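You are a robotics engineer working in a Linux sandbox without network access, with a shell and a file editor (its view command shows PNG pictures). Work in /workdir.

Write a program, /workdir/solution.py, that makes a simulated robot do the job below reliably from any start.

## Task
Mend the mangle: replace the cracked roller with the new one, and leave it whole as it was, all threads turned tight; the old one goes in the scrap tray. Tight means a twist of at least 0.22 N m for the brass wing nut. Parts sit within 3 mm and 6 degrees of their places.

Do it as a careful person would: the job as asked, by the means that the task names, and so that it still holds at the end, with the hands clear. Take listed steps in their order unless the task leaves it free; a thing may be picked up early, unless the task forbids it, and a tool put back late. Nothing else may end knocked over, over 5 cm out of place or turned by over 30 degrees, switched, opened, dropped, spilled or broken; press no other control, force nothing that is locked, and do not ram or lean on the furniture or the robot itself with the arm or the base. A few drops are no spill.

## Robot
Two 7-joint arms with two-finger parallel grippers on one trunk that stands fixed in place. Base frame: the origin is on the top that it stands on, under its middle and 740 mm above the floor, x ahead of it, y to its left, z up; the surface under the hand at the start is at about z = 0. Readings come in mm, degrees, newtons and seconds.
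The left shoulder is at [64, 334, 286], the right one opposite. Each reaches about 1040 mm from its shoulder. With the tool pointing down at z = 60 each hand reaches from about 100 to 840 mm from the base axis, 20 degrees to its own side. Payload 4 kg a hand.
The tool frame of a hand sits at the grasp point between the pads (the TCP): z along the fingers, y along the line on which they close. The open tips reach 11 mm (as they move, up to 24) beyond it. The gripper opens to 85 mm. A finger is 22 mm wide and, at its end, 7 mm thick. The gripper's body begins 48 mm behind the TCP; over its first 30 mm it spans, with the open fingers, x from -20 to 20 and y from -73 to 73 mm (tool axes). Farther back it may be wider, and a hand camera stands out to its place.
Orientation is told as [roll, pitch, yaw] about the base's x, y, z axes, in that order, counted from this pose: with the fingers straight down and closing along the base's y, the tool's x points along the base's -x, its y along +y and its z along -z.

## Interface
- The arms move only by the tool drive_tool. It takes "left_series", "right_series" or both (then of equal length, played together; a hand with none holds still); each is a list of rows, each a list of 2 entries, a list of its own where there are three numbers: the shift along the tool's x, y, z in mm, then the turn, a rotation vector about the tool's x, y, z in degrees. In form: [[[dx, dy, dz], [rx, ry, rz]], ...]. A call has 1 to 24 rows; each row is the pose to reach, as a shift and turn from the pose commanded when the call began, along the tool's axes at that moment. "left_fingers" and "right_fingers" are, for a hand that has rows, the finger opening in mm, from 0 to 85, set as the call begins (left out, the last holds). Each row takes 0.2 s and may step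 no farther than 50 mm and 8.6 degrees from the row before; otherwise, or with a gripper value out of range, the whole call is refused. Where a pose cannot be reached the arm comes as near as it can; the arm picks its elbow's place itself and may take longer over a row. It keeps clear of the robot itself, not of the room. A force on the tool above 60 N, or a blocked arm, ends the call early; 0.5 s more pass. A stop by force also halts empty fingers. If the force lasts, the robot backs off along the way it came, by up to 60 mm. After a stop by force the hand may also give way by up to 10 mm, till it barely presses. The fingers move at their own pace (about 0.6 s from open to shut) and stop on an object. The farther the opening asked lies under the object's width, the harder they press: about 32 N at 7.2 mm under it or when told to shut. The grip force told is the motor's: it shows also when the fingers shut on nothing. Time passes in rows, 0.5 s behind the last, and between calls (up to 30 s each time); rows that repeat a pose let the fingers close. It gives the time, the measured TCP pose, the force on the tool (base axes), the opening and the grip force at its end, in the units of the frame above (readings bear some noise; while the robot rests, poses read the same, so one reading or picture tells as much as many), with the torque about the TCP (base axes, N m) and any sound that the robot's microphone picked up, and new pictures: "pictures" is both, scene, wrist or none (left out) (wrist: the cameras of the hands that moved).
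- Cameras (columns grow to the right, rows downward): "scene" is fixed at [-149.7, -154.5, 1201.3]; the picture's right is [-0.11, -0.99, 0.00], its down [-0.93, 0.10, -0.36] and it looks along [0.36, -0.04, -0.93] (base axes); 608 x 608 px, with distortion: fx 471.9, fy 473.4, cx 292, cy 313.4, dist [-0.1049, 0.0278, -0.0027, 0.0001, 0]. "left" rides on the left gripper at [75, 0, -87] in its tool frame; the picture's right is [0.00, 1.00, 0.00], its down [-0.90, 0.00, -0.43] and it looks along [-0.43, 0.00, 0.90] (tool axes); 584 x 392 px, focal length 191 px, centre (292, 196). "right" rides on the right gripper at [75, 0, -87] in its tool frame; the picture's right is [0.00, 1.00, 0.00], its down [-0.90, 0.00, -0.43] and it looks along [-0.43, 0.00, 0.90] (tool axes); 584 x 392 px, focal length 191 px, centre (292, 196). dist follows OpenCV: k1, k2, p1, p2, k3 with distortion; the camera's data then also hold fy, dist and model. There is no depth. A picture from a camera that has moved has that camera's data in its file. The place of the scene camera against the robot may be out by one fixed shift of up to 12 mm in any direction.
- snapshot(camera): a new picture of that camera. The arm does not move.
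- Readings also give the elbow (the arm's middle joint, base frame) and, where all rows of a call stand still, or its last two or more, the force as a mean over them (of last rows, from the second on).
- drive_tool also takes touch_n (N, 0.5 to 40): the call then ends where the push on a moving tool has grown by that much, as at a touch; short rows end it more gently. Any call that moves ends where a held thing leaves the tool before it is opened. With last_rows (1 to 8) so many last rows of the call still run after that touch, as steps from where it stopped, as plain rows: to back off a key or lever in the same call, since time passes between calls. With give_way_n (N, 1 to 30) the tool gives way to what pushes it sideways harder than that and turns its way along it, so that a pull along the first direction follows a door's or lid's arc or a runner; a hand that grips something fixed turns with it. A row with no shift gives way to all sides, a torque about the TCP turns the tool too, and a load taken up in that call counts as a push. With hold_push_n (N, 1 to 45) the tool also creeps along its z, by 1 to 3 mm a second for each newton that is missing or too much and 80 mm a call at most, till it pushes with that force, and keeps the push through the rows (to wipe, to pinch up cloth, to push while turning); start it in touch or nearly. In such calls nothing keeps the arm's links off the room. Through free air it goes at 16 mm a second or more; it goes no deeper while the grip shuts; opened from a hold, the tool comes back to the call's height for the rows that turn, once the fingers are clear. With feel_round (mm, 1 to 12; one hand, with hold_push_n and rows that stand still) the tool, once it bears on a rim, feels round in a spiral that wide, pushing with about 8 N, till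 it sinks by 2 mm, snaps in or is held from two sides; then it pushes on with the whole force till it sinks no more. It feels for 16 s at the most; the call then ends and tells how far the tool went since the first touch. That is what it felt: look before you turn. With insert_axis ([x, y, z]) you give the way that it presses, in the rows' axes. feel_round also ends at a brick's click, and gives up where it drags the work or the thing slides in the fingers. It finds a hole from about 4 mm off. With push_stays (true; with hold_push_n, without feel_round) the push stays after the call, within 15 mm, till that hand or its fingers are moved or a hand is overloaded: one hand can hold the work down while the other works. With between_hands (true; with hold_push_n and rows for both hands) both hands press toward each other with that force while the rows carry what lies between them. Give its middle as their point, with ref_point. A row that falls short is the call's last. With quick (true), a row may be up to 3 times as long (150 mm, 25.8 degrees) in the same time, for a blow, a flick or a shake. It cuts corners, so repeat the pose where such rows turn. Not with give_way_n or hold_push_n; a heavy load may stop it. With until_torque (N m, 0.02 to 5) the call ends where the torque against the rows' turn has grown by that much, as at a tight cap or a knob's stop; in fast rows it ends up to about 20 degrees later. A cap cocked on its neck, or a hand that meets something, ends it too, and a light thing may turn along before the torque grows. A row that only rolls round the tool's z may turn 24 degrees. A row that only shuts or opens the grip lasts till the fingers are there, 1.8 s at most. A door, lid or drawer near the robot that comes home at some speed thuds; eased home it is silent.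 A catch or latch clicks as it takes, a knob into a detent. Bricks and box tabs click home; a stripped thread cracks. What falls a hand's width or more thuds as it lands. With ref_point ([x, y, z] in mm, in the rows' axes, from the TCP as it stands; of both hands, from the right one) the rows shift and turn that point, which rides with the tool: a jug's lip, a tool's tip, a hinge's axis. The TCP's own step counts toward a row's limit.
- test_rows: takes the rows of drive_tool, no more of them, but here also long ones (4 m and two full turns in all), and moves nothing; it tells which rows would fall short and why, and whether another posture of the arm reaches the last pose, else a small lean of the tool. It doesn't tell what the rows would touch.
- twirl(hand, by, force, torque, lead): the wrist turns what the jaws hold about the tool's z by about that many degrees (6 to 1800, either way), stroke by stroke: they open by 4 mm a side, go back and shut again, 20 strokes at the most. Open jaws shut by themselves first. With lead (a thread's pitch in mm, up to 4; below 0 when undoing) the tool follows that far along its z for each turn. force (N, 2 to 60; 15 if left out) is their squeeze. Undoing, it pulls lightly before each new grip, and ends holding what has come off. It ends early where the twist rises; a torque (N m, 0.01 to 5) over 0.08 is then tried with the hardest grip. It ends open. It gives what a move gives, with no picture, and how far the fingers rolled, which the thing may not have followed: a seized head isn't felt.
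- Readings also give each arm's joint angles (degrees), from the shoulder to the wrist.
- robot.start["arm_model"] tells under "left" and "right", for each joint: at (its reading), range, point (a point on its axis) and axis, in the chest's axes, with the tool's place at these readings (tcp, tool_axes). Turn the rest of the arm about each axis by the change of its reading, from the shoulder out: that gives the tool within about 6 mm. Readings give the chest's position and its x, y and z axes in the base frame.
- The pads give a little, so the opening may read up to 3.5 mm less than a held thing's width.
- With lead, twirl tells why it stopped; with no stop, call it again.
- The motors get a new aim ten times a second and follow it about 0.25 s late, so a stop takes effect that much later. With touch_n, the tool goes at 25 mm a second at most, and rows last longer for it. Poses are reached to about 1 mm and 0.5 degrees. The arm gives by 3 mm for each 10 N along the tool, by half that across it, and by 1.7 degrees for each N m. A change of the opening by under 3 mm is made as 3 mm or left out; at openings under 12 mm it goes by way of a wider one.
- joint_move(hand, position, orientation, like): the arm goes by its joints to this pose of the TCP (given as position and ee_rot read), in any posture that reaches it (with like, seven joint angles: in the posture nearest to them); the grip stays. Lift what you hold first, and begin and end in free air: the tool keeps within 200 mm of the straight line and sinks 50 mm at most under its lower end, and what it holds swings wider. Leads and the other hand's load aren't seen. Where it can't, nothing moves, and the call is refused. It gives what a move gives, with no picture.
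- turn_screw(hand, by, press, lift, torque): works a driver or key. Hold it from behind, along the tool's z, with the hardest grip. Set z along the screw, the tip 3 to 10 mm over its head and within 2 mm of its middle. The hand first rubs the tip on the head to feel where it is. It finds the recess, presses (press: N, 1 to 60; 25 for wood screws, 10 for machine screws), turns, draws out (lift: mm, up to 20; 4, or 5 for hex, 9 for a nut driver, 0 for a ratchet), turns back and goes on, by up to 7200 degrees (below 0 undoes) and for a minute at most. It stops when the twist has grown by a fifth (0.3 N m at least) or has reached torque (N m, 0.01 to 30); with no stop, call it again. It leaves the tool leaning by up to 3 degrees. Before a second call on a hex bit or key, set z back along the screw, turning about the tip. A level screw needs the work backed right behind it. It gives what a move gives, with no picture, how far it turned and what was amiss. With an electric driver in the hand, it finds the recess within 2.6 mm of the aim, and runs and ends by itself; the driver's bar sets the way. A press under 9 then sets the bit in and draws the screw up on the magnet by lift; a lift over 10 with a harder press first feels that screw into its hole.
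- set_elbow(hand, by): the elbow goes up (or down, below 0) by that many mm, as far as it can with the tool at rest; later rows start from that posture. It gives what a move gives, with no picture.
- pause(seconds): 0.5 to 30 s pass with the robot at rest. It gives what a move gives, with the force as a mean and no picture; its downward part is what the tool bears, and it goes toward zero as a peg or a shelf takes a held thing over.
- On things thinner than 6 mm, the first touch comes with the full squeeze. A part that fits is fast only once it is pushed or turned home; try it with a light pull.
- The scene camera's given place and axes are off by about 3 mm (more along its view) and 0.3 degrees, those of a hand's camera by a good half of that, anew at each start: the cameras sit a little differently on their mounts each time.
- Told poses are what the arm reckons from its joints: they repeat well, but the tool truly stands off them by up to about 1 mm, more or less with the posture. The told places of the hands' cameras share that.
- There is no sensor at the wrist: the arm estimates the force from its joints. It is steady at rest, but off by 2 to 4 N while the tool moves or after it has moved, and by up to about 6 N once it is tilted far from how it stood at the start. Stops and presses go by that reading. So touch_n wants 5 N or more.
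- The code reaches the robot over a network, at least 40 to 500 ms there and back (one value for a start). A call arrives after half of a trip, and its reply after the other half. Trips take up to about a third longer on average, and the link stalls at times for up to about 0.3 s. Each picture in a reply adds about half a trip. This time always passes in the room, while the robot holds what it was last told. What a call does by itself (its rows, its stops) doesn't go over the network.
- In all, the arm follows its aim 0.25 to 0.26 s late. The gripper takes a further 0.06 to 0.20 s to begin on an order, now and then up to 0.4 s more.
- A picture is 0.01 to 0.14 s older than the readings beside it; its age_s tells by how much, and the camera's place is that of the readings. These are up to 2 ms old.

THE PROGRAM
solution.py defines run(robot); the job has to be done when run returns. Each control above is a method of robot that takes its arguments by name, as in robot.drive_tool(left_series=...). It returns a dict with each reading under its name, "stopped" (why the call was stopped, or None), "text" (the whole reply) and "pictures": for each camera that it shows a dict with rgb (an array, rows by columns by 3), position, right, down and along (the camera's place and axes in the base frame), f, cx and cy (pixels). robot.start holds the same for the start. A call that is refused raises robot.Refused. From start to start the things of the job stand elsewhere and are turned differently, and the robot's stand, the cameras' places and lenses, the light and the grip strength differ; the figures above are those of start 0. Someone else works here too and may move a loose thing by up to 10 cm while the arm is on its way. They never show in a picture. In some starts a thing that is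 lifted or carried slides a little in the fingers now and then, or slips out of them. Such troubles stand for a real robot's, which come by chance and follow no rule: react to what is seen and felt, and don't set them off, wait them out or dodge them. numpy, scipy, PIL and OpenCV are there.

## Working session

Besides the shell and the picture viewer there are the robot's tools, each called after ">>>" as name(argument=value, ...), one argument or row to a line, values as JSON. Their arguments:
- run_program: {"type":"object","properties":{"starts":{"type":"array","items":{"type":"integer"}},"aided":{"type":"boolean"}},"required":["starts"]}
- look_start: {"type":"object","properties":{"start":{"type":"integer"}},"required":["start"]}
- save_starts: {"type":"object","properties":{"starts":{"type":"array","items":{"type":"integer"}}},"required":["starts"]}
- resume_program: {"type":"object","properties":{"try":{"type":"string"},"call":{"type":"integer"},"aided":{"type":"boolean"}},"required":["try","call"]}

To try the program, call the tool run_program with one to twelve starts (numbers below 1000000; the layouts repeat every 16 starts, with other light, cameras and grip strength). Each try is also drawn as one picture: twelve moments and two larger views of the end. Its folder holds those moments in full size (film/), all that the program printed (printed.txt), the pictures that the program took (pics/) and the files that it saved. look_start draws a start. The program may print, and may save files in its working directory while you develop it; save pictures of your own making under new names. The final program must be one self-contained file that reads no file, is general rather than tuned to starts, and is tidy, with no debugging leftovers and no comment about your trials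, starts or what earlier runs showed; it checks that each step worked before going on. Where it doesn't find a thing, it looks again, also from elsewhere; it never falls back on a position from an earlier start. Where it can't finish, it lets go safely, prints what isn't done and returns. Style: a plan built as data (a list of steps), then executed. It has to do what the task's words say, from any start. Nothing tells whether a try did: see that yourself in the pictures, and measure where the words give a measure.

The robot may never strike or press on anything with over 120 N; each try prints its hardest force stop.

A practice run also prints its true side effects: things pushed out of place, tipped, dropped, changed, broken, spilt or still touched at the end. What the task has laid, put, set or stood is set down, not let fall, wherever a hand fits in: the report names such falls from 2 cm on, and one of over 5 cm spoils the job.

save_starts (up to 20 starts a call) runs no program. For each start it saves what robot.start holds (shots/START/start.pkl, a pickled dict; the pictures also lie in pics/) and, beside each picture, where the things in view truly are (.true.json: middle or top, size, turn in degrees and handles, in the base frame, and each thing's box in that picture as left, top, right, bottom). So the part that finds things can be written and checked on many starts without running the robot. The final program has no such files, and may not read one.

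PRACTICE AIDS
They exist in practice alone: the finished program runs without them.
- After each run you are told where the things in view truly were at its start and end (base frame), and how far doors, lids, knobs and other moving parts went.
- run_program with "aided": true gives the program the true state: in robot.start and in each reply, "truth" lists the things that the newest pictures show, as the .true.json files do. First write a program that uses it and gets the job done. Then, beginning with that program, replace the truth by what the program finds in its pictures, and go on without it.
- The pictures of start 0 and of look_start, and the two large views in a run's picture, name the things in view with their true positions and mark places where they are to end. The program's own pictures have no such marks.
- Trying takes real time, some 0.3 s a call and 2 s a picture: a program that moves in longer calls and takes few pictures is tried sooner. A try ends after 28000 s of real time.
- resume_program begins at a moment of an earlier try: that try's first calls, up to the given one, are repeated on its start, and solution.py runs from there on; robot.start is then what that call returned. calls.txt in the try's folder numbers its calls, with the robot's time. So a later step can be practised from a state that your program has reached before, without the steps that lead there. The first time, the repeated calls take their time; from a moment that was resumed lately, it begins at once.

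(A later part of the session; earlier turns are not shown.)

```bash
cd /workdir; cat src/d_things.py src/f_scene.py
```

```text
# ---------------------------------------------------------------- the kinds of things

Grip = namedtuple("Grip", "centre axis width depths ahead cost slope", defaults=[0, 0, 0.45])
Grip.__doc__ = """Where the pads close on a thing, along which of its axes, and how wide it is there.

The fingertips go between the two `depths` past the centre, and `ahead` of it toward the camera.
The axis may rise by `slope` at the most."""


@dataclass(eq=False)
class Kind:
    """What one sort of thing looks like and how it can be handled.

    `rests` are the ways it can lie, upright first; from the leans in `settling` it drops into one of them.
    `twins` are the turns that leave it the same, as does any turn about `round_about`.
    """
    shape: Shape
    colour: str
    probes: np.ndarray
    search_yaws: range
    rests: list
    twins: list
    grips: list = field(default_factory=list)
    round_about: np.ndarray = None
    settling: list = field(default_factory=list)

    @property
    def small(self):
        return self.shape.radius < 50

    def lying(self, rotation):
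        """The pose, so turned, in which it rests on the ground with its middle over the origin."""
        middle = apply(rotation, self.shape.centre)
        return shift(-middle[0], -middle[1], -apply(rotation, self.shape.corners)[:, 2].min()) @ rotation

    def like(self, pose, other):
        """Of the poses that look the same as this one, the one nearest to the other."""
        pose = max((pose @ twin for twin in self.twins), key=lambda twin: (twin * other)[:3, :3].sum())
        if self.round_about is None:
            return pose
        rotation = turn(swing(other[:3, :3] @ self.round_about, pose[:3, :3] @ self.round_about))
        return shift(pose[:3, 3]) @ rotation @ shift(-other[:3, 3]) @ other

    def squared(self, pose):
        """The same pose, with a round thing that lies on its side rolled so that its y is level."""
        if self.round_about is None or abs(pose[2, :3] @ self.round_about) > 0.9:
            return pose
        level = unit(np.cross(Z, pose[:3, :3] @ self.round_about))
        return turned_in_place(pose, turn(swing(pose[:3, 1], level if level @ pose[:3, 1] > 0 else -level)))


def spun(axis, step, whole=360):
    return [turn(axis, degrees) for degrees in range(0, whole, step)]


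def combined(firsts, seconds):
    return [first @ second for first in firsts for second in seconds]


NUTS = Kind(NUT, "yellow", outline_probes(3, 3, 22, 8), range(1),
            [HERE, turn(X, 90) @ turn(Z, 17), turn(X, 90) @ turn(Z, -17), turn(X, 120)], spun(Z, 180),
            [Grip((0, 0, 5.5), apply(turn(Z, flat), Y), BOSS_WIDTH, (1, 3.2)) for flat in (22.5, -22.5)]
            + [Grip((0, 0, 12), apply(turn(Z, sag), X), WING_SPAN, (depth, 11), 0, cost, 0.04)
               for sag in range(-24, 25, 4) for depth, cost in ((6.8, 5), (4.5, 9))]
            + [Grip((0, 0, 9), Z, 18, (4, 9), 0, 8)],
            settling=[turn(axis, lean) for axis in (X, -X, Y, -Y) for lean in (15, 30, 85)])
SPRINGS = Kind(SPRING, "black", outline_probes(4, 4, 22, 13), range(1),
               [HERE, turn(Y, 90), turn(Y, -90)], combined(spun(X, 180), spun(Z, 30)),
               [Grip((0, 0, 0), side[:3, 1], 21, (0, 5)) for side in spun(Z, 30, 180)]
               + [Grip((0, 0, 0), Z, 30, (4, 8), 0, 6)] + [Grip((0, 0, z), Y, 21, (3, 6), 0, 5) for z in (9, -9)], Z)
BLOCKS = Kind(BLOCK, "yellow", outline_probes(7, 7, 32, 15), range(1),
              spun(X, 90) + [turn(Y, 90), turn(Y, -90)], [HERE],
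              [Grip((-9, 0, 11), Y, 32, (1, 6)), Grip((-9, 0, 11), Y, 32, (-2, -0.5), 0, 0.1),
               Grip((-10.7, 0, 11), X, 49, (0, 6), 0, 2), Grip((-11, 0, 11), Z, 22, (0, 6), 0, 2)]
              + [Grip((x, 0, 11), axis, width, (0, 6), 0, 7) for x in (-30, 8) for axis, width in ((Y, 32), (Z, 22))])
BARS = Kind(BAR, "yellow", outline_probes(145, 6, 28, 12), range(0, 180, 5),
            spun(X, 90, 180), combined(spun(X, 180), spun(Z, 180)),
            [Grip((0, 0, 0), Y, 34, (1, 4.5), ahead, cost) for ahead, cost in ((45, 0), (0, 2), (85, 3))]
            + [Grip((0, 0, 0), Z, 16, (-8, -6))], settling=[turn(X, 50), turn(X, -50)])
NEW_ROLLERS = Kind(ROLLER, "white", outline_probes(85, 10, 28, 25), range(0, 180, 6), [HERE], spun(Z, 180),
                   [Grip((0, 0, 0), apply(turn(X, lean), Y), 45, (5, 10), ahead, ((ahead - 4) / 25) ** 2)
                    for lean in range(-36, 37, 12) for ahead in (8, 25, 42, -8, -25, -42)], X)
OLD_ROLLERS = replace(NEW_ROLLERS, colour="yellow")
TRAYS = Kind(TRAY, "red", outline_probes(135, 35, 35, 14), range(0, 180, 10), [HERE], spun(Z, 180))
RESTS = Kind(ROLLER_REST, "yellow", outline_probes(60, 55, 30, 5), range(0, 180, 10), [HERE], spun(Z, 180))


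@dataclass(eq=False)
class Thing:
    """A loose thing: where it belongs in the mangle's frame, where it is thought to be, and whether it has fallen."""
    name: str
    kind: Kind
    seat: np.ndarray = None
    pose: np.ndarray = None
    astray: bool = False

    def at(self, pose):
        return Body(self.kind.shape, pose, self.kind.colour)


# ---------------------------------------------------------------- recognising things

Sighting = namedtuple("Sighting", "quality pose")
CONVINCING, PLAIN = 0.33, 0.6


def sight(kind, pose, views, others, free, doubt, axes=HERE):
    """Fit a thing to the pictures; the quality counts both its edges and its colour."""
    fitted = fit([Body(kind.shape, HERE, kind.colour)], pose, views, others, free, doubt, axes)
    core, coloured = apply(fitted.pose, kind.shape.core), []
    for view in views:
        coloured += list(view.shows(kind.colour, core)[view.sees(core, others) & ~view.glares(core)].clip(0, 1))
    return Sighting(fitted.support * ramp((sum(coloured) + 0.5) / (len(coloured) + 1), 0.15, 0.65), fitted.pose)


def best_first(sightings):
    return sorted(sightings, key=lambda sighting: -sighting.quality)


def best_of(sightings):
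    return best_first([*sightings, Sighting(0.0, None)])[0]


def sharpen(kind, pose, views, others):
    """The closest fit from a rough pose; a thing counts as raised, or as leaning, only if that is plainly better."""
    best = sight(kind, pose, views, others, SLIDING, 4)
    for free in (LEVEL, FREE) if kind.grips else ():
        freer = sight(kind, sight(kind, best.pose, views, others, free, 7).pose, views, others, free, 3)
        moved = norm(apply(kind.like(freer.pose, best.pose) - best.pose, kind.shape.corners)).max()
        if freer.quality > best.quality + (0.05 if moved > 5 else 0.15):
            best = freer
    return best._replace(quality=best.quality * credible(kind.shape, best.pose, views, others))


def credible(shape, pose, views, others):
    """From 0 to 1: a thing cannot lie inside something else, nor be recognised where it is hidden."""
    core, solid = apply(pose, shape.core), [body for body in others if body.shape is not STUD]
    buried = np.mean(np.minimum(distance(solid, core), core[:, 2]) < -2)
    shown = np.mean([view.sees(core, solid) for view in views])
    return ramp(buried, 0.6, 0.1) * ramp(shown, 0.15, 0.5)


def end_to_end(kind, sighting, views, others):
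    """The sides of a long thing fit wherever it is put along them, so try which place also fits its ends."""
    starts = (sighting.pose @ shift(along, 0, 0) for along in (14, -14, 28, -28, 42, -42))
    other = best_of(sharpen(kind, start, views, others) for start in starts)
    return other if other.quality > sighting.quality and apart(other.pose, sighting.pose)[0] > 4 else sighting


def right_way_round(pose, guess, views, others):
    """Of the four poses in which a block has the same outline, the one that best explains its bore and groove."""
    def evidence(flipped):
        fitted = fit([Body(BLOCK, HERE, BLOCKS.colour)], flipped, views, others, SLIDING, 1)
        return (fitted.support - 0.25) * fitted.edges + 1.5 * (apart(flipped, guess)[1] < 45)

    flips = combined(spun(X, 180), spun(Z, 180))
    return max((pose @ shift(BLOCK.centre) @ flip @ shift(-BLOCK.centre) for flip in flips), key=evidence)


def recognise(kind, spot, views, others):
    """Try each way in which a thing may lie at a spot; the answer is the likeliest few."""
    rests = combined(spun(Z, 30), kind.rests) if kind.small else kind.rests
    return best_first(sight(kind, spot @ kind.lying(rest), views, others, SLIDING, 8 if kind.small else 10)
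                      for rest in rests)[:5]


# ---------------------------------------------------------------- what is known of the bench

CELL = 10.0
LEDGES = (40, 126, 148, 194)
ASKEW = [shift(0, side, 0) @ turn([0, dip, yaw])
         for side, dip, yaw in itertools.product((0, 22, -22), (0, 9, -9), (0, 7, -7))]
WHOLE_BENCH = np.array([300.0, 0.0, 0.0]), (400, 1050)


class Scene:
    """The mangle, the loose things, the clutter, the bare parts of the bench and its edges."""

    def __init__(self, trunk):
        self.trunk = trunk
        ends = {"plain end": shift(STUD_X, 0, 0), "crank end": turn(Z, 180) @ shift(STUD_X, 0, 0)}
        things = [Thing("pressure bar", BARS, shift(0, 0, BAR_Z)),
                  Thing("scrap tray", TRAYS), Thing("roller rest", RESTS),
                  Thing("cracked roller", OLD_ROLLERS, shift(0, 0, ROLLER_Z)),
                  Thing("new roller", NEW_ROLLERS, shift(0, 0, ROLLER_Z))]
        for name, kind, z in (("wing nut", NUTS, NUT_Z), ("spring", SPRINGS, SPRING_Z), ("block", BLOCKS, BLOCK_Z)):
            things += [Thing(f"{name}, {end}", kind, raised(stud, z)) for end, stud in ends.items()]
        self.things = {thing.name: thing for thing in things}
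        self.frame = [Body(FRAME, HERE, "green"), Body(CROSS_BEAM, HERE, "green"), Body(LOWER_ROLLER, HERE, "white"),
                      Body(CRANK, HERE, "black")] + [Body(STUD, stud) for stud in ends.values()]
        self.mangle, self.clutter = None, []
        self.walls, self.overhang = np.zeros((0, 3)), 0.0
        self.cells = grid(np.arange(-250, 950, CELL), np.arange(-1150, 1150, CELL), [0.0])[:, :, 0]
        self.top = self.bare = np.ones(self.cells.shape[:2], bool)

    def bodies(self, without=None):
        """All that is known to be there; a part that has gone astray may also have fallen into its seat."""
        fixed = [body._replace(pose=self.mangle @ body.pose) for body in self.frame if self.mangle is not None]
        loose = [thing for thing in self.things.values() if thing is not without and thing.pose is not None]
        return (fixed + self.clutter + [thing.at(thing.pose) for thing in loose]
                + [thing.at(self.mangle @ thing.seat) for thing in loose if thing.astray])

    def in_seat(self, part):
        seat = self.mangle @ part.seat
        length, degrees = apart(part.kind.like(part.pose, seat), seat)
        lean = angle(part.pose[:3, 2], Z) if part.kind is NUTS else degrees
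        return length < (2.4 if part.kind.shape is ROLLER else 3.5) and lean < 7

    def stud_under(self, part, pose):
        """The stud that a nut in this pose sits on, if any."""
        for stud in self.bodies() if part.kind is NUTS else ():
            offset = (pose - stud.pose)[:3, 3]
            if stud.shape is STUD and norm(offset[:2]) < 4 and offset[2] > BAR_Z and pose[2, 2] > 0.9:
                return stud
        return None

    def ground(self, point, without):
        """The point below this one where something would come to rest."""
        return point - min(first_hit(self.bodies(without), point, -Z[None])[0], point[2]) * Z

    def find_mangle(self, views):
        parts = [thing for thing in self.things.values() if thing.seat is not None and thing.kind is not NEW_ROLLERS]
        whole = self.frame + [part.at(part.seat) for part in parts]
        places = search(outline_probes(155, 50, 25, 6), "green", views, [], *WHOLE_BENCH, 8, range(0, 180, 6), 3)
        fits = [fit(whole, place @ end, views, [], SLIDING, 15) for _, place in places for end in spun(Z, 180)]
        best = max(fits, key=lambda fitted: fitted.support, default=None)
        if best is None or best.support < CONVINCING:
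            return False
        self.mangle = best.pose
        for part in parts:
            part.pose = self.mangle @ part.seat
        return True

    def mangle_by_studs(self, view):
        """Where the mangle is by the studs in a close picture."""
        studs = [body for body in self.frame if body.shape is STUD]
        fitted = fit(studs, self.mangle, [view], [body for body in self.bodies() if body.shape is not STUD], ACROSS, 2)
        return fitted.pose if fitted.support > CONVINCING else self.mangle

    def find_leaflet(self, views):
        probes = apply(PAGE, outline_probes(170, 100, 85, 0)).round()
        places = search(probes, "printed", views, self.bodies(), *WHOLE_BENCH, 12, range(0, 360, 8), 3)
        fits = [fit([Body(LEAFLET, HERE, "white")], place, views, self.bodies(), SLIDING, 30)
                for score, place in places if score > max(0.3, 0.8 * places[0][0])]
        if fits:
            self.clutter.append(Body(LEAFLET_STAND, max(fits, key=lambda fitted: fitted.support).pose, "white"))

    def spots(self, thing, views, middle, reach, count):
        """The places, best first, where the pictures show a patch of a thing's size and colour.

        A small part may also lie on a ledge of the mangle, or on the roller rest, which is nearly as yellow as brass.
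        """
        kind, others, rest = thing.kind, self.bodies(thing), self.things["roller rest"].pose
        areas = [(middle * [1, 1, 0], reach, kind.colour)]
        if kind.small:
            areas += [(self.mangle[:3, 3] + level * Z, (170, 170), kind.colour) for level in LEDGES]
        if kind in (NUTS, BLOCKS) and rest is not None:
            areas.append((rest[:3, 3] + 5 * Z, (75, 75), "brass"))
        found = []
        for centre, half, colour in areas if views else ():
            cell = 3 if kind.small and max(half) < 350 else 5
            for score, spot in search(kind.probes, colour, views, others, centre, half, cell, kind.search_yaws, count):
                step = self.ground(spot[:3, 3] + 12 * Z, thing)[2] - centre[2] if kind.grips else 0
                if abs(step) < 11:
                    found.append(Sighting(score, raised(spot, step)))
        return best_first(found)[:count]

    def candidates(self, thing, views, middle, reach, count):
        """The spots where a thing may be, best first, each with the likeliest ways for it to lie there."""
        found = [(score, recognise(thing.kind, spot, views, self.bodies(thing)))
                 for score, spot in self.spots(thing, views, middle, reach, count)]
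        found.sort(key=lambda pair: -pair[0] - pair[1][0].quality)
        return [[sighting.pose for sighting in sightings] for _, sightings in found]

    def identify(self, thing, guess, views):
        """Find a thing in close pictures, where it is guessed to be or near there."""
        kind, others = thing.kind, self.bodies(thing)
        spins = spun(Z, 30, 180) if kind is NUTS else [HERE]
        best = best_of(sharpen(kind, guess @ spin, views, others) for spin in spins)
        if best.quality < PLAIN:
            slips = ASKEW if thing.astray and not kind.small else spins
            seats = [] if thing.seat is None else [self.mangle @ thing.seat @ slip for slip in slips]
            nearby = self.candidates(thing, views, guess[:3, 3], (130, 130), 2)
            other = best_of(sharpen(kind, pose, views, others) for pose in itertools.chain(seats, *nearby))
            if other.quality > best.quality + (0.1 if best.quality >= CONVINCING else 0):
                best = other
        if best.quality < CONVINCING:
            return False
        if not kind.small:
            best = end_to_end(kind, best, views, others)
        thing.pose = right_way_round(best.pose, guess, views, others) if kind is BLOCKS else kind.like(best.pose, guess)
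        thing.astray = False
        self.overhang = np.maximum(self.overhang, self.beyond_edges(apply(thing.pose, kind.shape.corners))).clip(0, 30)
        return True

    def identify_neighbours(self, part, guess, views):
        """Find again the things round a fallen part, as it may have knocked them aside."""
        for thing in self.things.values():
            if (thing is not part and thing.pose is not None and thing.pose[2, 3] < 50
                    and thing.kind.shape.distance(apply(inverse(thing.pose), guess[None, :3, 3]), 80.0) < 80):
                self.identify(thing, thing.pose, views)

    def vote(self, colour, views, without=None):
        """For each cell of the bench, the share of the views of it in which it has that colour."""
        points, agreed, asked = self.cells.reshape(-1, 3), 0.0, 0.02
        for view in views:
            weight = view.sees(points, self.bodies(without)) * unit(points - view.eye)[:, 2] ** 2
            agreed, asked = agreed + weight * view.shows(colour, points), asked + weight
        return (agreed / asked).reshape(self.bare.shape)

    def footprints(self, bodies):
        covered = np.zeros(self.bare.shape, np.uint8)
        for shape, pose, _ in bodies:
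            corners = (apply(pose, shape.corners) - self.cells[0, 0])[:, 1::-1] / CELL
            cv2.fillConvexPoly(covered, cv2.convexHull(corners.round().astype(np.int32)), 1)
        return covered > 0

    def bench_edge(self, facing, views, covered):
        """The first long straight line on the bench top, going from the mangle along the x of `facing`."""
        reaches = np.arange(280, 1000, 4.0)
        points = apply(facing, grid(reaches, np.arange(-300, 301, 20), [0.0])[:, :, 0])
        agreed, asked = 0.0, 3.0
        for view in views:
            shown = view.sees(points.reshape(-1, 3), self.bodies()).reshape(points.shape[:2])
            weight = (shown & ~self.lookup(covered, points)) * unit(points - view.eye)[..., 2] ** 2
            weight, tones = np.minimum(weight[4:], weight[:-4]), sample(view.tones, view.project(points)[0])
            agreed = agreed + (weight * ramp(contrast(tones[4:] - tones[:-4]), 0.04, 0.15)).sum(1)
            asked = asked + weight.sum(1)
        reach = reaches[3 + np.argmax(agreed / asked >= 0.8 * (agreed / asked).max())]
        return [*facing[:2, 0], -reach - facing[:2, 0] @ facing[:2, 3]]

    def map_bench(self, views):
        """Find the bench's edges, where it is bare, and what else stands on it."""
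        covered = ndimage.binary_dilation(self.footprints(self.bodies() + self.trunk), iterations=4)
        edges = np.array([self.bench_edge(self.mangle @ side, views, covered) for side in spun(Z, 90)])
        self.walls = edges[edges[:, 0] > -0.7]
        self.top = (self.cells[..., :2] @ edges[:, :2].T + edges[:, 2]).max(-1) < -CELL
        self.bare = self.top & (self.vote("bench", views) > 0.6)
        strange = ndimage.binary_opening((self.vote("gaudy", views) > 0.6) & self.top & ~covered, np.ones((3, 3)))
        lumps, count = ndimage.label(strange)
        for lump in range(1, count + 1):
            foot = self.cells[ndimage.binary_dilation(lumps == lump)]
            self.clutter.append(Body(Shape([np.vstack([foot, foot + 110 * Z])]), HERE, "yellow"))

    def room(self, without):
        """For each cell, how far it is from what is not bare bench, from tall things and from the bench's edges."""
        bodies = self.bodies(without) + self.trunk
        tall = [body for body in bodies if apply(body.pose, body.shape.corners)[:, 2].max() > 60]
        return [CELL * ndimage.distance_transform_edt(free)
                for free in (self.bare & ~self.footprints(bodies), ~self.footprints(tall), self.top)]

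    def lookup(self, values, points):
        index = np.round((points - self.cells[0, 0])[..., :2] / CELL).astype(int).clip(0, np.array(values.shape) - 1)
        return values[index[..., 0], index[..., 1]]

    def beyond_edges(self, points):
        """How far points reach past each edge of the bench that a wall may stand along."""
        return (points[:, :2] @ self.walls[:, :2].T + self.walls[:, 2]).max(0)

    def from_walls(self, point):
        return -self.beyond_edges(point[None]).max()

    def gap(self, bodies, obstacles, floor):
        """The least distance from the bodies to the obstacles, the floor and the nearest that a wall can be."""
        points = np.vstack([apply(body.pose, body.shape.skin) for body in bodies])
        studs = np.vstack([apply(stud.pose, STUD.skin[::3]) for stud in obstacles if stud.shape is STUD])
        return min(distance(obstacles, points).min(), distance(bodies, studs).min(), points[:, 2].min() - floor,
                   (self.overhang - self.beyond_edges(points)).min())
```

```bash
cd /workdir; cat src/g_grips.py
```

```text
# ---------------------------------------------------------------- choosing grips and ways

@dataclass
class Hold:
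    """A part in a hand: its pose in the tool frame, and the opening of the fingers on it and round it."""
    arm: Arm
    part: Thing
    inside: np.ndarray
    width: int
    opening: int

    @property
    def firm(self):
        return abs(self.arm.opening - self.width) < 3.5

    def shut(self):
        """Close the fingers; a lying nut that is taken by its wing tips may roll over till they hold its boss."""
        self.arm.fingers(0)
        if self.part.kind is NUTS and self.width == WING_SPAN and not self.firm:
            self.inside, self.width = shift(0, 0, -7) @ self.inside @ turn(Z, 90), BOSS_WIDTH
        if not self.firm:
            raise Setback(f"the fingers shut to {self.arm.opening:.0f} mm, not {self.width} mm")

    def check(self):
        if not self.firm:
            raise Setback("it has slipped out of the fingers")


ROOMY, TIGHT = 12.0, 1.0
LEEWAY = 4.0  # allowed once a part is in the hand, as it never sits there quite as planned
TRAVEL_FLOOR = 40.0
STROKE_END = 90.0
DRAG_LENGTH = 55.0


def cheapest(options, further):
    """Nearly the best of some (cost, option) pairs; `further` completes an option and tells what that adds."""
    best, feasible = (np.inf, None), 0
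    for cost, option in sorted(options, key=lambda pair: pair[0]):
        if cost >= best[0] - 0.1 * feasible:
            break
        extra, whole = further(option)
        feasible += np.isfinite(extra)
        if cost + extra < best[0]:
            best = cost + extra, whole
    return best


class Planner:
    """Works out how the hands can look at things, take them and carry them, without moving anything."""

    def __init__(self, rig, scene):
        self.rig, self.scene = rig, scene
        self.failures = []

    def gap(self, pose, opening, hold, obstacles, floor=TRAVEL_FLOOR):
        moving = [Body(hand(round(opening)), pose)] + ([hold.part.at(pose @ hold.inside)] if hold else [])
        return self.scene.gap(moving, obstacles, floor)

    def obstacles(self, arm, without=None):
        other = self.rig.other(arm)
        return self.scene.bodies(without) + [Body(MAST, HERE), Body(ARM_ROOM, arm.foot), Body(ARM_BASE, other.foot),
                                             Body(HAND_ROOM, other.parked[-1].pose), *other.parked[:-1]]

    def roomy(self, arm, pose, margin, hold=None):
        return self.gap(pose, arm.opening, hold, self.obstacles(arm, hold and hold.part)) > margin

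    def effort(self, arm, pose, leeway=0):
        """The cost of a pose as such: the arm's strain, the hand's lean, and whether the like has failed before."""
        failed = sum(ramp(norm((pose - where)[:2, 3]), 70, 20) * ramp(apart(pose, where)[1], 25, 5)
                     for who, where in self.failures if who is arm)
        return arm.strain(pose, leeway) + angle(pose[:3, 2], -Z) / 20 + 2 * failed

    def crowding(self, hold, pose, leeway=0, daring=0):
        """The cost of the open hand's way down to a part and up again; on a stud it has to swing round, too.

        The models of the clutter are generous, so a hand that feels its way may go `daring` mm into them.
        """
        arm, part, corners, least = hold.arm, hold.part, hand(hold.opening).corners, TIGHT - leeway
        if np.any(apply(pose, corners)[:, 2] < np.where(corners[:, 2] > 0, -3, 6) + least):
            return np.inf
        poses = [raised(pose, height) for height in (0, 12, 30, 55, 90, 130, 175, 225) if pose[2, 3] + height < 310]
        if self.scene.stud_under(part, pose @ hold.inside):
            radius, bearing, height, roll, *lean = arm.polar(pose)
            if norm(lean) > 5 or abs(roll) > STROKE_END + 15:
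                return np.inf
            poses += [arm.from_polar(radius, bearing, height, share * STROKE_END) for share in (-1, -0.5, 0, 0.5, 1)]
        gap, obstacles = np.inf, self.obstacles(arm, part)
        for step in poses:
            gap = min(gap, self.gap(step, hold.opening, None, obstacles, floor=-ROOMY))
            if gap < least - daring or np.isinf(arm.strain(step, leeway)):
                return np.inf
        return max(7 - gap, 0) / 3 + max(least - gap, 0)

    def holds(self, part, lying):
        """Every way to close the fingers on a part that lies so, each with its cost; their tips may graze the bench."""
        kind = part.kind
        lying = kind.squared(lying)
        underside = apply(lying, kind.shape.corners)[:, 2].min()
        lying, bottom = raised(lying, max(-underside, 0)), (underside + TIGHT if underside > 3 else -1.2)
        for grip, sign, tilt in itertools.product(kind.grips, (1, -1), range(-50, 51, 10)):
            across = sign * lying[:3, :3] @ grip.axis
            if abs(across[2]) > grip.slope:
                continue
            tips = (from_axes(across, unit(across[2] * across - Z), apply(lying, grip.centre))
                    @ shift(grip.ahead, 0, 0) @ turn(Y, tilt))
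            lowest = apply(tips, box((-11, 11), (-grip.width / 2 - 7, grip.width / 2 + 7), [0]))[:, 2].min()
            depth = min(grip.depths[1], (lowest - bottom) / -tips[2, 2])
            if depth < grip.depths[0]:
                continue
            pose = tips @ shift(0, 0, depth - fingertip(grip.width))
            facing = lying if kind.round_about is None else lying @ turn(swing(Y, grip.axis) * kind.round_about)
            for arm in self.rig.arms:
                cost = grip.cost + self.effort(arm, pose)
                for spare, penalty in ((20, 0), (9, 0.8)):
                    hold = Hold(arm, part, inverse(pose) @ facing, grip.width, grip.width + spare)
                    yield cost + penalty, (hold, pose)

    def landing(self, hold, places, leeway=0):
        """The cost and the hand's pose for setting a held part down at the best of some places."""
        outside = inverse(hold.inside)
        options = [(cost + angle(pose[:3, 2], -Z) / 40, pose) for cost, place in places
                   if (pose := place @ outside)[2, 2] < -0.15]

        def further(pose):
            cost = self.effort(hold.arm, pose, leeway)
            if np.isfinite(cost) and self.scene.stud_under(hold.part, pose @ hold.inside):
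                cost += abs(hold.arm.polar(pose)[3] - STROKE_END) / 20
            return (cost if np.isinf(cost) else cost + self.crowding(hold, pose, leeway)), pose

        return cheapest(options, further)

    def pick(self, part, lying, places, busy=None, daring=0):
        """The best hold, with the hand's pose, by which a part that lies so can be taken to one of the places."""
        def further(option):
            cost = self.crowding(*option, daring=daring)
            return (cost if np.isinf(cost) else cost + self.landing(option[0], places)[0]), option

        options = [(cost + 0.4 * (hold.arm is not busy), (hold, pose))
                   for cost, (hold, pose) in self.holds(part, lying)]
        return cheapest(options, further)[1]

    def leads_on(self, stop, pose, place):
        """Whether a part set down in this pose can be taken on to its place, or at least be set more upright."""
        if pose[2, 2] > 0.6:
            pose = turned_in_place(pose, turn(swing(pose[:3, 2], Z)))
        more_upright = [(cost, spot) for cost, spot in stop.poses() if spot[2, 2] > pose[2, 2] + 0.5]
        return any(self.pick(place.part, pose, places) for places in (place.poses(), more_upright))

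    def route(self, place, busy, daring):
        """A part's next stop, on the bench if no grip leads to its place, with the hold and the hand's pose."""
        part, stop = place.part, Aside(self.scene, place.part)
        if choice := self.pick(part, part.pose, place.poses(), busy, daring):
            return place, *choice
        for _ in range(8):
            if not (choice := self.pick(part, part.pose, stop.poses(), busy, daring)):
                return None
            landed = self.landing(choice[0], stop.poses())[1] @ choice[0].inside
            if self.leads_on(stop, landed, place):
                stop.spots = [(cost - 3 * np.allclose(spot, landed), spot) for cost, spot in stop.spots]
                break
            stop.spots = [(cost + 3 * ramp(apart(spot, landed)[1], 70, 0), spot) for cost, spot in stop.spots]
        return stop, *choice

    def ways_out(self, part):
        """The shifts along the bench that bring a part farther into the open, each with its cost."""
        scene, kind = self.scene, part.kind
        rooms, others = scene.room(part), scene.bodies(part) + scene.trunk
        axle = 0 * X if kind.round_about is None else part.pose[:3, :3] @ kind.round_about
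        for way in (DRAG_LENGTH * side[:3, 0] for side in spun(Z, 15)):
            gaps = [scene.gap([part.at(shift(share * way) @ part.pose)], others, -30) for share in np.linspace(0, 1, 8)]
            outline, rolling = apply(part.pose, kind.shape.corners) + way, norm(np.cross(unit(way), axle))
            if min(gaps) > min(gaps[0] - 1, TIGHT) and scene.lookup(scene.top, outline).all():
                yield 2 * rolling + sum(3 * ramp(scene.lookup(room, outline).min(), 100, 0) for room in rooms), way

    def drag(self, part):
        """A hold with shut fingers, the pose in which their tips bear on a part, and the shift that draws it out."""
        corners = apply(part.pose, part.kind.shape.corners)
        top, options = shift(*corners.mean(0)[:2], corners[:, 2].max()), []
        ways = sorted(self.ways_out(part), key=lambda pair: pair[0])[:3]
        for arm, side, tilt in itertools.product(self.rig.arms, spun(Z, 15), range(-45, 46, 15)):
            pose = top @ side @ FINGERS_DOWN @ turn(Y, tilt) @ shift(11 * np.sign(tilt), 0, -fingertip(0))
            options += [(cost + self.effort(arm, pose), (Hold(arm, part, HERE, 0, 0), pose, way)) for cost, way in ways]

        def further(option):
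            hold, pose, way = option
            return max(self.crowding(hold, shift(share * way) @ pose, LEEWAY) for share in (0, 0.5, 1)), option

        return cheapest(options, further)[1]

    def clear_above(self, pose, opening, hold=None):
        """The lowest pose over this one from which all the way up is roomy, or as roomy as it gets."""
        heights, bodies = np.arange(10, max(330 - pose[2, 3], 20), 6)[::-1], self.scene.bodies(hold and hold.part)
        needed = min(self.gap(raised(pose, 500), opening, hold, bodies) - 0.1, ROOMY + 1)
        crowded = (height for height in heights if self.gap(raised(pose, height), opening, hold, bodies) < needed)
        return raised(pose, next(crowded, 4) + 6)

    def way(self, arm, goal, opening, hold):
        """The three legs of the lowest clear way to a goal: up, across and down."""
        ends, obstacles = (arm.aim, goal), self.obstacles(arm, hold and hold.part)
        gaps = [min(self.gap(end, opening, hold, obstacles), ROOMY) for end in ends]
        leeway = next((extra for extra in (0, 4, 8, 16) if np.isfinite(arm.strain(arm.aim, extra))), 30) + LEEWAY + 1
        pace = GENTLE_PACE if hold else TRAVEL_PACE

        def clear(poses, needed):
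            return (all(np.isfinite(arm.strain(pose, leeway)) for pose in poses)
                    and all(self.gap(pose, opening, hold, obstacles) >= needed for pose in poses))

        def overhead(end, gap, height, needed):
            """A roomy pose at that height over an end of the way, or a little aside where something overhangs it."""
            rise = max(height - end[2, 3], 0)
            for aside in [0 * X] + [far * side[:3, 0] for far in (min(rise / 4, 30), rise / 2) for side in spun(Z, 45)]:
                top = shift(aside + rise * Z) @ end
                if clear([top], needed) and clear(straight(end, top, TRAVEL_PACE), min(gap, needed) - 2):
                    yield top

        for needed in (ROOMY, ROOMY / 3, min(gaps) - 1):
            tops = [None, None]
            for height in np.arange(min(end[2, 3] for end in ends), 500, 20):
                up, over = tops = [next(overhead(end, gap, height, needed), top)
                                   for end, gap, top in zip(ends, gaps, tops)]
                for bulge in () if up is None or over is None else (0, 120, -120):
                    if clear(across := arm.arc(up, over, bulge, pace), needed):
                        return straight(arm.aim, up, GENTLE_PACE), across, straight(over, goal, GENTLE_PACE)
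        raise Stuck("there is no clear way")

    def viewpoints(self, thing, guess, busy):
        """The arm and two poses from which its camera looks down on a thing from close by.

        They lie apart along a long thing, and far apart along the bore of a block that has toppled.
        """
        kind, blockers = thing.kind, [body for body in self.scene.bodies(thing) if body.shape is not STUD]
        middle, far = apply(guess, kind.shape.centre), 110 + kind.shape.radius * 0.6
        aside, line = 28 + kind.shape.radius / 4, guess[:3, 0] * (not kind.small)
        if kind is BLOCKS and abs(guess[2, 2]) < 0.5:
            aside, line = 110, guess[:3, 2]
        options = []
        for arm, yaw, lean in itertools.product(self.rig.arms, range(-180, 180, 30), (0, 25)):
            facing = shift(middle) @ turn(Z, heading(arm.aim[:, 1]) - 90 + yaw) @ FINGERS_DOWN @ turn(Y, lean)
            cost = abs(yaw) / 180 + lean / 12 + 3 * norm(np.cross(facing[:3, 1], line)) + (arm is not busy)
            for ahead, extra in itertools.product((20, -5), (0, 40, 90, 150, 220)):
                eyes = [[ahead + 15 * side, aside * side, -far - extra] for side in (-1, 1)]
                poses = [facing @ shift(eye - CAMERA_IN_TOOL) for eye in eyes]
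                options.append((cost + (extra - ahead) / 60, (arm, poses)))

        def further(option):
            arm, poses = option
            effort = max(self.effort(arm, pose) for pose in poses)
            above = (raised(pose, up) for pose in poses for up in (0, 60, 120))
            if np.isinf(effort) or not all(self.roomy(arm, pose, ROOMY + 3) for pose in above):
                return np.inf, option
            eyes = [apply(pose, CAMERA_IN_TOOL) for pose in poses]
            hidden = sum(first_hit(blockers, eye, unit(middle - eye)[None])[0] < norm(middle - eye) - 30
                         for eye in eyes)
            return effort + 2 * hidden, option

        return cheapest(options, further)[1]

    def parking(self, arm):
        """A high pose as far out to the arm's own side as the walls allow."""
        poses = [arm.from_polar(200, arm.outward * bearing, 450) for bearing in (70, 45, 20, 0)]
        return next((pose for pose in poses if self.roomy(arm, pose, 25)), poses[-1])


# ---------------------------------------------------------------- places for a part

@dataclass
class Place:
    """Where a part is to go: the poses that will do, a last look before it lands, and the test afterwards."""
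    scene: Scene
    part: Thing
    landed: bool = False
    landmarks = []

    def look_again(self, view):
        pass

    def slack(self):
        """How far above its expected height the part may come to rest."""
        return 15.0


class Seat(Place):
    correction = HERE

    def poses(self):
        seat = self.correction @ self.scene.mangle @ self.part.seat
        if self.part.kind is NUTS:
            return [(0, raised(seat, THREAD_START - NUT_Z) @ spin) for spin in spun(Z, 15)]
        return [(0, seat @ twin) for twin in ([HERE] if self.part.kind is BARS else self.part.kind.twins)]

    def look_again(self, view):
        if self.part.kind.small:
            self.correction = self.scene.mangle_by_studs(view) @ inverse(self.scene.mangle)

    def slack(self):
        return 3.1 if self.part.kind is NUTS else 7.0

    def reached(self):
        """A nut may look seated and yet be loose, so it also has to have been screwed on to the end."""
        return self.scene.in_seat(self.part) and (self.landed or self.part.kind is not NUTS)


class Aside(Place):
    def spots(self):
        """Bare spots near the part's seat: it had best stand upright, or else lie where there is room to right it."""
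        scene, kind = self.scene, self.part.kind
        rooms, cells = scene.room(self.part), scene.cells[::2, ::2].reshape(-1, 3)
        cells = cells[scene.lookup(rooms[0], cells) > 25]
        remote = norm((cells - (scene.mangle @ self.part.seat)[:3, 3])[:, :2]) / 300
        spots = []
        for rotation in combined(spun(Z, 30), kind.rests + kind.settling):
            lying = kind.lying(turn(Z, heading(scene.mangle[:, 0])) @ rotation)
            outline, lean = cells[:, None] + apply(lying, kind.shape.skin[::12]), angle(lying[:3, 2], Z)
            free, from_tall, from_edge = [scene.lookup(room, outline).min(1) for room in rooms]
            wanted = 2 if lean > 60 else 1
            cramped = (1.5 * ramp(free, 45 * wanted, 15) + 3 * ramp(from_tall, 100 * wanted, 15)
                       + 2 * ramp(from_edge, 140 * wanted, 15))
            costs = remote + lean / 5 + 100 * (free < 15) + wanted * cramped
            choice = np.argsort(costs).take([0, 2, 6, 12, 22, 40, 70, 120, 200], mode="clip")
            spots += [(costs[at], shift(cells[at]) @ lying) for at in choice if free[at] >= 15]
        return spots

    def poses(self):
        least = min((cost for cost, _ in self.spots), default=0)
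        return [(cost - least, pose) for cost, pose in self.spots]

    def reached(self):
        return apply(self.part.pose, self.part.kind.shape.corners)[:, 2].min() < 5


class ScrapTray(Place):
    landmarks = ["scrap tray"]

    def poses(self):
        tray = self.scene.things["scrap tray"].pose
        return [(0, raised(tray, 4) @ twin @ self.part.kind.lying(HERE)) for twin in spun(Z, 180)]

    def reached(self):
        inside = apply(inverse(self.scene.things["scrap tray"].pose) @ self.part.pose, ROLLER.corners)
        return np.all(abs(inside) < [150, 50, 56])
```

```bash
cd /workdir; cat src/h_job.py
```

```text
# ---------------------------------------------------------------- turning a wing nut

TIGHT_TORQUE = 0.5  # N m; the reading is rough, so this is well above the 0.22 asked for
NUT_SWING_OPENING, NUT_GRIP_HEIGHT = 52, 26.4


class Turning:
    """A hand that turns a nut on its stud, half a turn at a time, and so feels where the stud truly is."""

    def __init__(self, hold, nut):
        self.hold, self.arm, self.nut = hold, hold.arm, nut[:3, 3].copy()
        self.idle_torques = [self.torque]

    @property
    def torque(self):
        return self.arm.reading("ft_torque")[2]

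    @property
    def roll(self):
        return self.arm.polar(self.arm.aim)[3]

    def stroke(self, degrees, step, **options):
        """Turn the nut and follow it along the thread; the answer is why the hand stopped, if it did."""
        arm = self.arm
        start, roll = arm.pose, self.roll
        step = step if angle(arm.aim[:3, 2], -Z) < 0.6 else min(step, 8)
        stopped = arm.twist(degrees, step, self.nut, Z * PITCH * degrees / 360, **options)
        motion, turned = arm.pose @ inverse(start), self.roll - roll
        if abs(turned) > 120:
            self.nut[:2] += np.linalg.solve(np.eye(2) - motion[:2, :2], (apply(motion, self.nut) - self.nut)[:2])
        self.nut[2] = np.clip(self.nut[2] + PITCH * turned / 360, NUT_Z, THREAD_START)
        return stopped

    def grip_again(self, degrees):
        """Open the fingers, turn the hand back, and shut them on the nut's boss."""
        arm = self.arm
        arm.fingers(NUT_SWING_OPENING)
        self.idle_torques.append(self.torque)
        over = shift(self.nut + NUT_GRIP_HEIGHT * Z) @ turn(Z, heading(arm.aim[:, 1]) - 90 + degrees) @ FINGERS_DOWN
        if stopped := arm.twist(degrees, 23, arm.aim[:3, 3], (over - arm.aim)[:3, 3]):
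            raise Setback(stopped)
        if apart(arm.aim, over)[1] > 0.4:
            arm.run(straight(arm.aim, over, NEAR_PACE))
        self.idle_torques.append(self.torque)
        self.hold.shut()

    def comes_off(self):
        arm, rest = self.arm, self.arm.aim
        arm.run([raised(rest, 5)] * 2)
        if arm.pose[2, 3] > rest[2, 3] + 3.2:
            return True
        arm.run([rest])
        return False

    def off(self):
        for _ in range(24):
            if stopped := self.stroke(max(STROKE_END - self.roll, 0), 20):
                raise Setback(stopped)
            if self.nut[2] > THREAD_START - PITCH and self.comes_off():
                return
            if self.roll > STROKE_END - 10:
                self.grip_again(-180)
        raise Setback("the nut does not come off")

    def tighten(self):
        """Go on in small steps, reading the twist at rest; the answer is whether the nut became tight."""
        twists = [0.0]
        for _ in range(12):
            self.stroke(-3, 2)
            twists.append(self.torque - np.mean(self.idle_torques[-6:]))
            if np.mean(twists[-2:]) > TIGHT_TORQUE:
                return True
        return False

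    def on(self):
        self.arm.run([raised(self.arm.aim, -0.7)])
        for _ in range(24):
            if self.roll < 10 - STROKE_END:
                self.grip_again(180)
            step = 8 if self.nut[2] < NUT_Z + 2 else 20
            if self.stroke(-min(self.roll + STROKE_END, 190), step, until_torque=0.4) and self.tighten():
                if self.nut[2] > NUT_Z + 2:
                    raise Setback("the nut binds before it is down")
                return
        raise Setback("the nut does not become tight")


# ---------------------------------------------------------------- the skills

ATTEMPTS = 12
LITTLE_SWAY, MUCH_SWAY = 100.0, 240.0  # how far an elbow may drift from standing upright
SURVEYS = [[(300, 0, 0), (200, 25, -20), (330, 50, 0)], [(200, -15, -20), (350, 25, 0), (280, 75, 0)]]


class Job:
    """The skills that the plan's steps call on."""

    def __init__(self, robot):
        self.rig = Rig(robot)
        self.scene = Scene(self.rig.trunk)
        self.planner = Planner(self.rig, self.scene)
        self.arm = None
        self.hold = None

    # -- moving about

    def mind_elbow(self, arm, most):
        """The elbow drifts aside as the hand moves; stand it up again, and the sooner the nearer it is to a wall."""
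        elbow = arm.reading("elbow")
        if norm(elbow - arm.elbow(arm.pose)) > np.clip(self.scene.from_walls(elbow), LITTLE_SWAY, most):
            arm.raise_elbow()

    def go_along(self, arm, leg, **options):
        """Go in short stretches with a leaning hand or beside a wall; while a part is astray, feel the way."""
        leaning = any(angle(pose[:3, 2], -Z) > 30 for pose in leg)
        walled = self.scene.from_walls(arm.shoulder) < UPPER_ARM
        rows, sway = (2, LITTLE_SWAY) if leaning else (8 if walled else MOST_ROWS, MUCH_SWAY)
        if any(thing.astray for thing in self.scene.things.values()):
            options["touch_n"] = 18
        self.mind_elbow(arm, sway)
        for first in range(0, len(leg), rows):
            if stopped := arm.follow(leg[first:first + rows], **options):
                arm.raise_elbow()
                arm.rise(30, NEAR_PACE, touch_n=18)
                raise Setback(stopped)
            self.mind_elbow(arm, sway)

    def cross(self, arm, goal, opening=None):
        up, across, down = self.planner.way(arm, goal, max(opening or 0, arm.opening), self.hold)
        for leg, fingers in ((up, None), (across, opening), (down, None)):
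            if leg is across or apart(arm.aim, leg[-1])[0] > 1:
                self.go_along(arm, leg, fingers=fingers, tested=leg is across and len(leg) > 1)

    def unwind(self, arm, goal):
        """Undo the winding of the shoulder, as near to the goal as the arm can stand upright."""
        for share, roll in itertools.product((1, 0.5, 0), (0, 90)):
            pose = arm.upright(share * arm.polar(goal)[1], roll)
            with contextlib.suppress(Stuck):
                if self.planner.roomy(arm, pose, 25, self.hold):
                    self.cross(arm, pose)
                    arm.unwind(pose)
                    return

    def travel(self, arm, goal, opening=None):
        if self.arm is not arm:
            self.park()
        self.arm = arm
        try:
            with contextlib.suppress(Stuck):
                self.cross(arm, goal, opening)
                if not arm.wound_up:
                    return
            self.unwind(arm, goal)
            self.cross(arm, goal, opening)
        except Setback:
            self.planner.failures.append((arm, goal))
            raise

    def park(self):
        if self.arm:
            self.travel(self.arm, self.planner.parking(self.arm))
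            self.arm.raise_elbow()
            self.arm.parked, self.arm = self.arm.bodies(), None

    # -- looking

    def find_eyes(self):
        for arm in self.rig.arms:
            arm.find_eye()

    def look_around(self, stations):
        """Pictures from high above the bench; a station is a radius, an inward bearing and a lean."""
        self.park()
        arms = sorted(self.rig.arms, key=lambda arm: arm.outward * arm.pose[1, 3])
        views = [arm.look() for arm in arms]
        for arm in arms:
            arm.swing_to(arm.from_polar(200, 0, 450))
        views.append(self.rig.overview())
        for arm in arms:
            for radius, bearing, lean in stations:
                arm.swing_to(arm.from_polar(radius, -arm.outward * bearing, 380, lean_y=lean))
                views.append(arm.look())
            arm.swing_to(arm.from_polar(200, 0, 450))
            arm.parked = arm.bodies()
        return views

    def park_both(self):
        for self.arm in self.rig.arms:
            self.park()

    def survey(self):
        scene, views = self.scene, []
        for stations in SURVEYS:
            views += self.look_around(stations)
            if scene.find_mangle(views):
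                break
        else:
            raise Setback("the mangle is nowhere to be seen")
        scene.find_leaflet(views)
        for thing in map(scene.things.get, ("scrap tray", "new roller", "roller rest", "new roller")):
            thing.pose = next((poses[0] for poses in scene.candidates(thing, views, *WHOLE_BENCH, 4)), None)
        scene.map_bench(views)
        self.park_both()

    def guesses(self, thing):
        """Where to look for a thing: where it was, in its seat, round about where it was, then all over the bench."""
        if thing.pose is not None:
            last, views = thing.pose, []
            yield last
            if thing.astray:
                yield self.scene.mangle @ thing.seat
            for side in spun(Z, 90):
                point = apply(shift(*last[:2, 3], 0) @ turn(Z, 45) @ side, [140, 0, 200])
                views += self.inspect(thing, shift(point), count=1)
            yield from (poses[0] for poses in self.scene.candidates(thing, views, last[:3, 3], (300, 300), 3))
        for stations in SURVEYS:
            views = self.look_around(stations)
            self.park_both()
            yield from (poses[0] for poses in self.scene.candidates(thing, views, *WHOLE_BENCH, 5))

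    def look_from(self, arm, pose):
        self.travel(arm, pose)
        return arm.look()

    def inspect(self, thing, guess, count=2):
        """Close pictures of where a thing may be, or none if no camera gets there."""
        for _ in range(3):
            arm, poses = self.planner.viewpoints(thing, guess, self.arm) or (None, [])
            with contextlib.suppress(Setback):
                return [self.look_from(arm, pose) for pose in poses[:count]]
        return []

    def confirm(self, thing, guess, looks=3):
        """Whether a thing is found from close by; if it lies otherwise than guessed, it gets another look."""
        views = self.inspect(thing, guess)
        if views and thing.astray:
            self.scene.identify_neighbours(thing, guess, views)
        if not views or not self.scene.identify(thing, guess, views):
            return False
        as_guessed = apart(thing.pose, guess)[0] < 40 and angle(thing.pose[:3, 2], guess[:3, 2]) < 45
        return as_guessed or looks == 1 or self.confirm(thing, thing.pose, looks - 1)

    def locate(self, name):
        thing = self.scene.things[name]
        if not any(self.confirm(thing, guess) for guess in self.guesses(thing)):
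            raise Lost(f"the {name} is nowhere to be seen")

    # -- taking and setting down

    def rise_clear(self, arm):
        arm.rise((self.planner.clear_above(arm.aim, arm.opening) - arm.aim)[2, 3], 2 * NEAR_PACE)

    def withdraw(self, hold):
        self.hold = None
        hold.arm.fingers(max(hold.opening, hold.arm.opening + 4))
        self.rise_clear(hold.arm)

    def take(self, hold, pose):
        arm, part = hold.arm, hold.part
        self.travel(arm, self.planner.clear_above(pose, hold.opening), hold.opening)
        try:
            arm.run(straight(arm.aim, pose, NEAR_PACE), touch_n=10)
            hold.shut()
            if stud := self.scene.stud_under(part, part.pose):
                turning = Turning(hold, part.pose)
                turning.off()
                self.scene.mangle = shift(*0.7 * (turning.nut[:2] - stud.pose[:2, 3]), 0) @ self.scene.mangle
            arm.run(straight(arm.aim, self.planner.clear_above(arm.aim, hold.width, hold), NEAR_PACE), touch_n=25)
        except Setback:
            self.planner.failures.append((arm, pose))
            part.astray = True
            if hold.firm:
                arm.rise((pose - arm.aim)[2, 3], 2 * TOUCH_PACE, touch_n=8)
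            self.withdraw(hold)
            raise
        self.hold = hold

    def drag(self, part):
        """Draw a part that no grip reaches into the open, with the tips of the shut fingers."""
        if not (choice := self.planner.drag(part)):
            raise Setback("no grip reaches it")
        hold, pose, way = choice
        arm = hold.arm
        self.travel(arm, self.planner.clear_above(pose, 0), 0)
        try:
            if arm.lower(pose) < 10:
                pressing = raised(arm.aim, -2.5)
                arm.follow([pressing] + straight(pressing, shift(way) @ pressing, NEAR_PACE), touch_n=30)
                part.pose = shift(way) @ part.pose
        finally:
            self.planner.failures.append((arm, pose))
            self.rise_clear(arm)
            arm.fingers(WIDE_OPEN / 2)

    def check_hold(self, view):
        """See how the part sits in the fingers; it counts as having slid only if that fits plainly better."""
        hold, part = self.hold, self.hold.part
        kind, others, tool = part.kind, self.scene.bodies(part), hold.arm.pose
        hold.check()
        steady = sight(kind, tool @ hold.inside, [view], others, LEVEL, 3, tool)
        pads = tool @ shift(0, 0, 12)
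        slid = best_of(sight(kind, raised(pads, -drop) @ turn(Y, pitch) @ inverse(pads) @ steady.pose,
                             [view], others, BETWEEN_PADS, 4, tool)
                       for drop in (0, 6) for pitch in (0, 10, -10, 22, -22))
        part.pose = (slid if slid.quality > max(steady.quality + 0.1, CONVINCING) else steady).pose
        hold.inside = inverse(tool) @ part.pose

    def hover(self, place):
        """Carry the part to just above its place; the answer is the hand's pose for when it has landed."""
        hold = self.hold
        pose = self.planner.landing(hold, place.poses(), leeway=LEEWAY)[1]
        if pose is None:
            raise Setback("it cannot be set down from this grip")
        self.travel(hold.arm, self.planner.clear_above(pose, hold.width, hold))
        return pose

    def put(self, place):
        hold, arm, part = self.hold, self.hold.arm, self.hold.part
        self.hover(place)
        view = arm.look()
        self.check_hold(view)
        place.look_again(view)
        pose = self.hover(place)
        high = arm.lower(pose)
        if high > place.slack() and isinstance(place, Seat) and hold.firm:
            arm.feel_round()
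            high = arm.lower(pose)
        hold.check()
        if high > place.slack():
            self.planner.failures.append((arm, pose))
            arm.rise(20, NEAR_PACE)
            raise Setback(f"it came to rest {high:.0f} mm too high")
        part.pose = pose @ hold.inside
        try:
            if self.scene.stud_under(part, part.pose):
                Turning(hold, raised(arm.pose, -high) @ hold.inside).on()
                part.pose = self.scene.mangle @ part.seat
        finally:
            self.withdraw(hold)
        place.landed = True

    def let_go(self):
        """After a setback: set down what is still held, and guess where a part went that is not."""
        for _ in range(3):
            if self.hold and self.hold.firm:
                with contextlib.suppress(Setback):
                    self.put(Aside(self.scene, self.hold.part))
        if hold := self.hold:
            if hold.firm:
                hold.arm.rise(-hold.arm.aim[2, 3], NEAR_PACE, touch_n=8)
            held = hold.arm.pose @ hold.inside
            below = self.scene.ground(held[:3, 3], hold.part)
            hold.part.pose = shift(below) @ turn(Z, heading(held[:, 0])) @ hold.part.kind.lying(HERE)
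            hold.part.astray = True
            self.withdraw(hold)

    def bring(self, name, kind_of_place):
        """Bring a part to its place, by way of the bench if no grip leads there, and see that it is there."""
        part = self.scene.things[name]
        place, daring = kind_of_place(self.scene, part), 0
        for _ in range(ATTEMPTS):
            try:
                for sought in (*place.landmarks, name):
                    self.locate(sought)
                if place.reached():
                    return
                place.landed = False
                if choice := self.planner.route(place, self.arm, daring):
                    stop, hold, pose = choice
                    self.take(hold, pose)
                    daring = 0
                    self.put(stop)
                else:
                    daring = min(daring + 4, 16)
                    self.drag(part)
            except Setback as setback:
                print(f"Trying again with the {name}: {setback}")
                self.let_go()
        raise Setback(f"the {name} could not be brought to its place")


# ---------------------------------------------------------------- the plan

Step = namedtuple("Step", "words skill arguments", defaults=[()])

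STACK = ["wing nut, plain end", "wing nut, crank end", "pressure bar",
         "spring, plain end", "spring, crank end", "block, plain end", "block, crank end"]
PLAN = [
    Step("find how the hands' cameras sit", Job.find_eyes),
    Step("survey the bench", Job.survey),
    Step("find the new roller", Job.locate, ["new roller"]),
    *[Step(f"take off the {name}", Job.bring, [name, Aside]) for name in STACK],
    Step("lay the cracked roller in the scrap tray", Job.bring, ["cracked roller", ScrapTray]),
    Step("fit the new roller", Job.bring, ["new roller", Seat]),
    *[Step(f"refit the {name}", Job.bring, [name, Seat]) for name in reversed(STACK)],
    Step("see that the cracked roller is still in the scrap tray", Job.bring, ["cracked roller", ScrapTray]),
    Step("take the hands clear", Job.park),
]


def run(robot):
    job = Job(robot)
    for done, step in enumerate(PLAN):
        try:
            step.skill(job, *step.arguments)
        except (Setback, Lost) as reason:
            print(f"Stopped: {reason}. Not done:", "; ".join(step.words for step in PLAN[done:]))
            with contextlib.suppress(Setback):
                job.let_go()
                job.park()
            return
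    print("The mangle is mended.")
```

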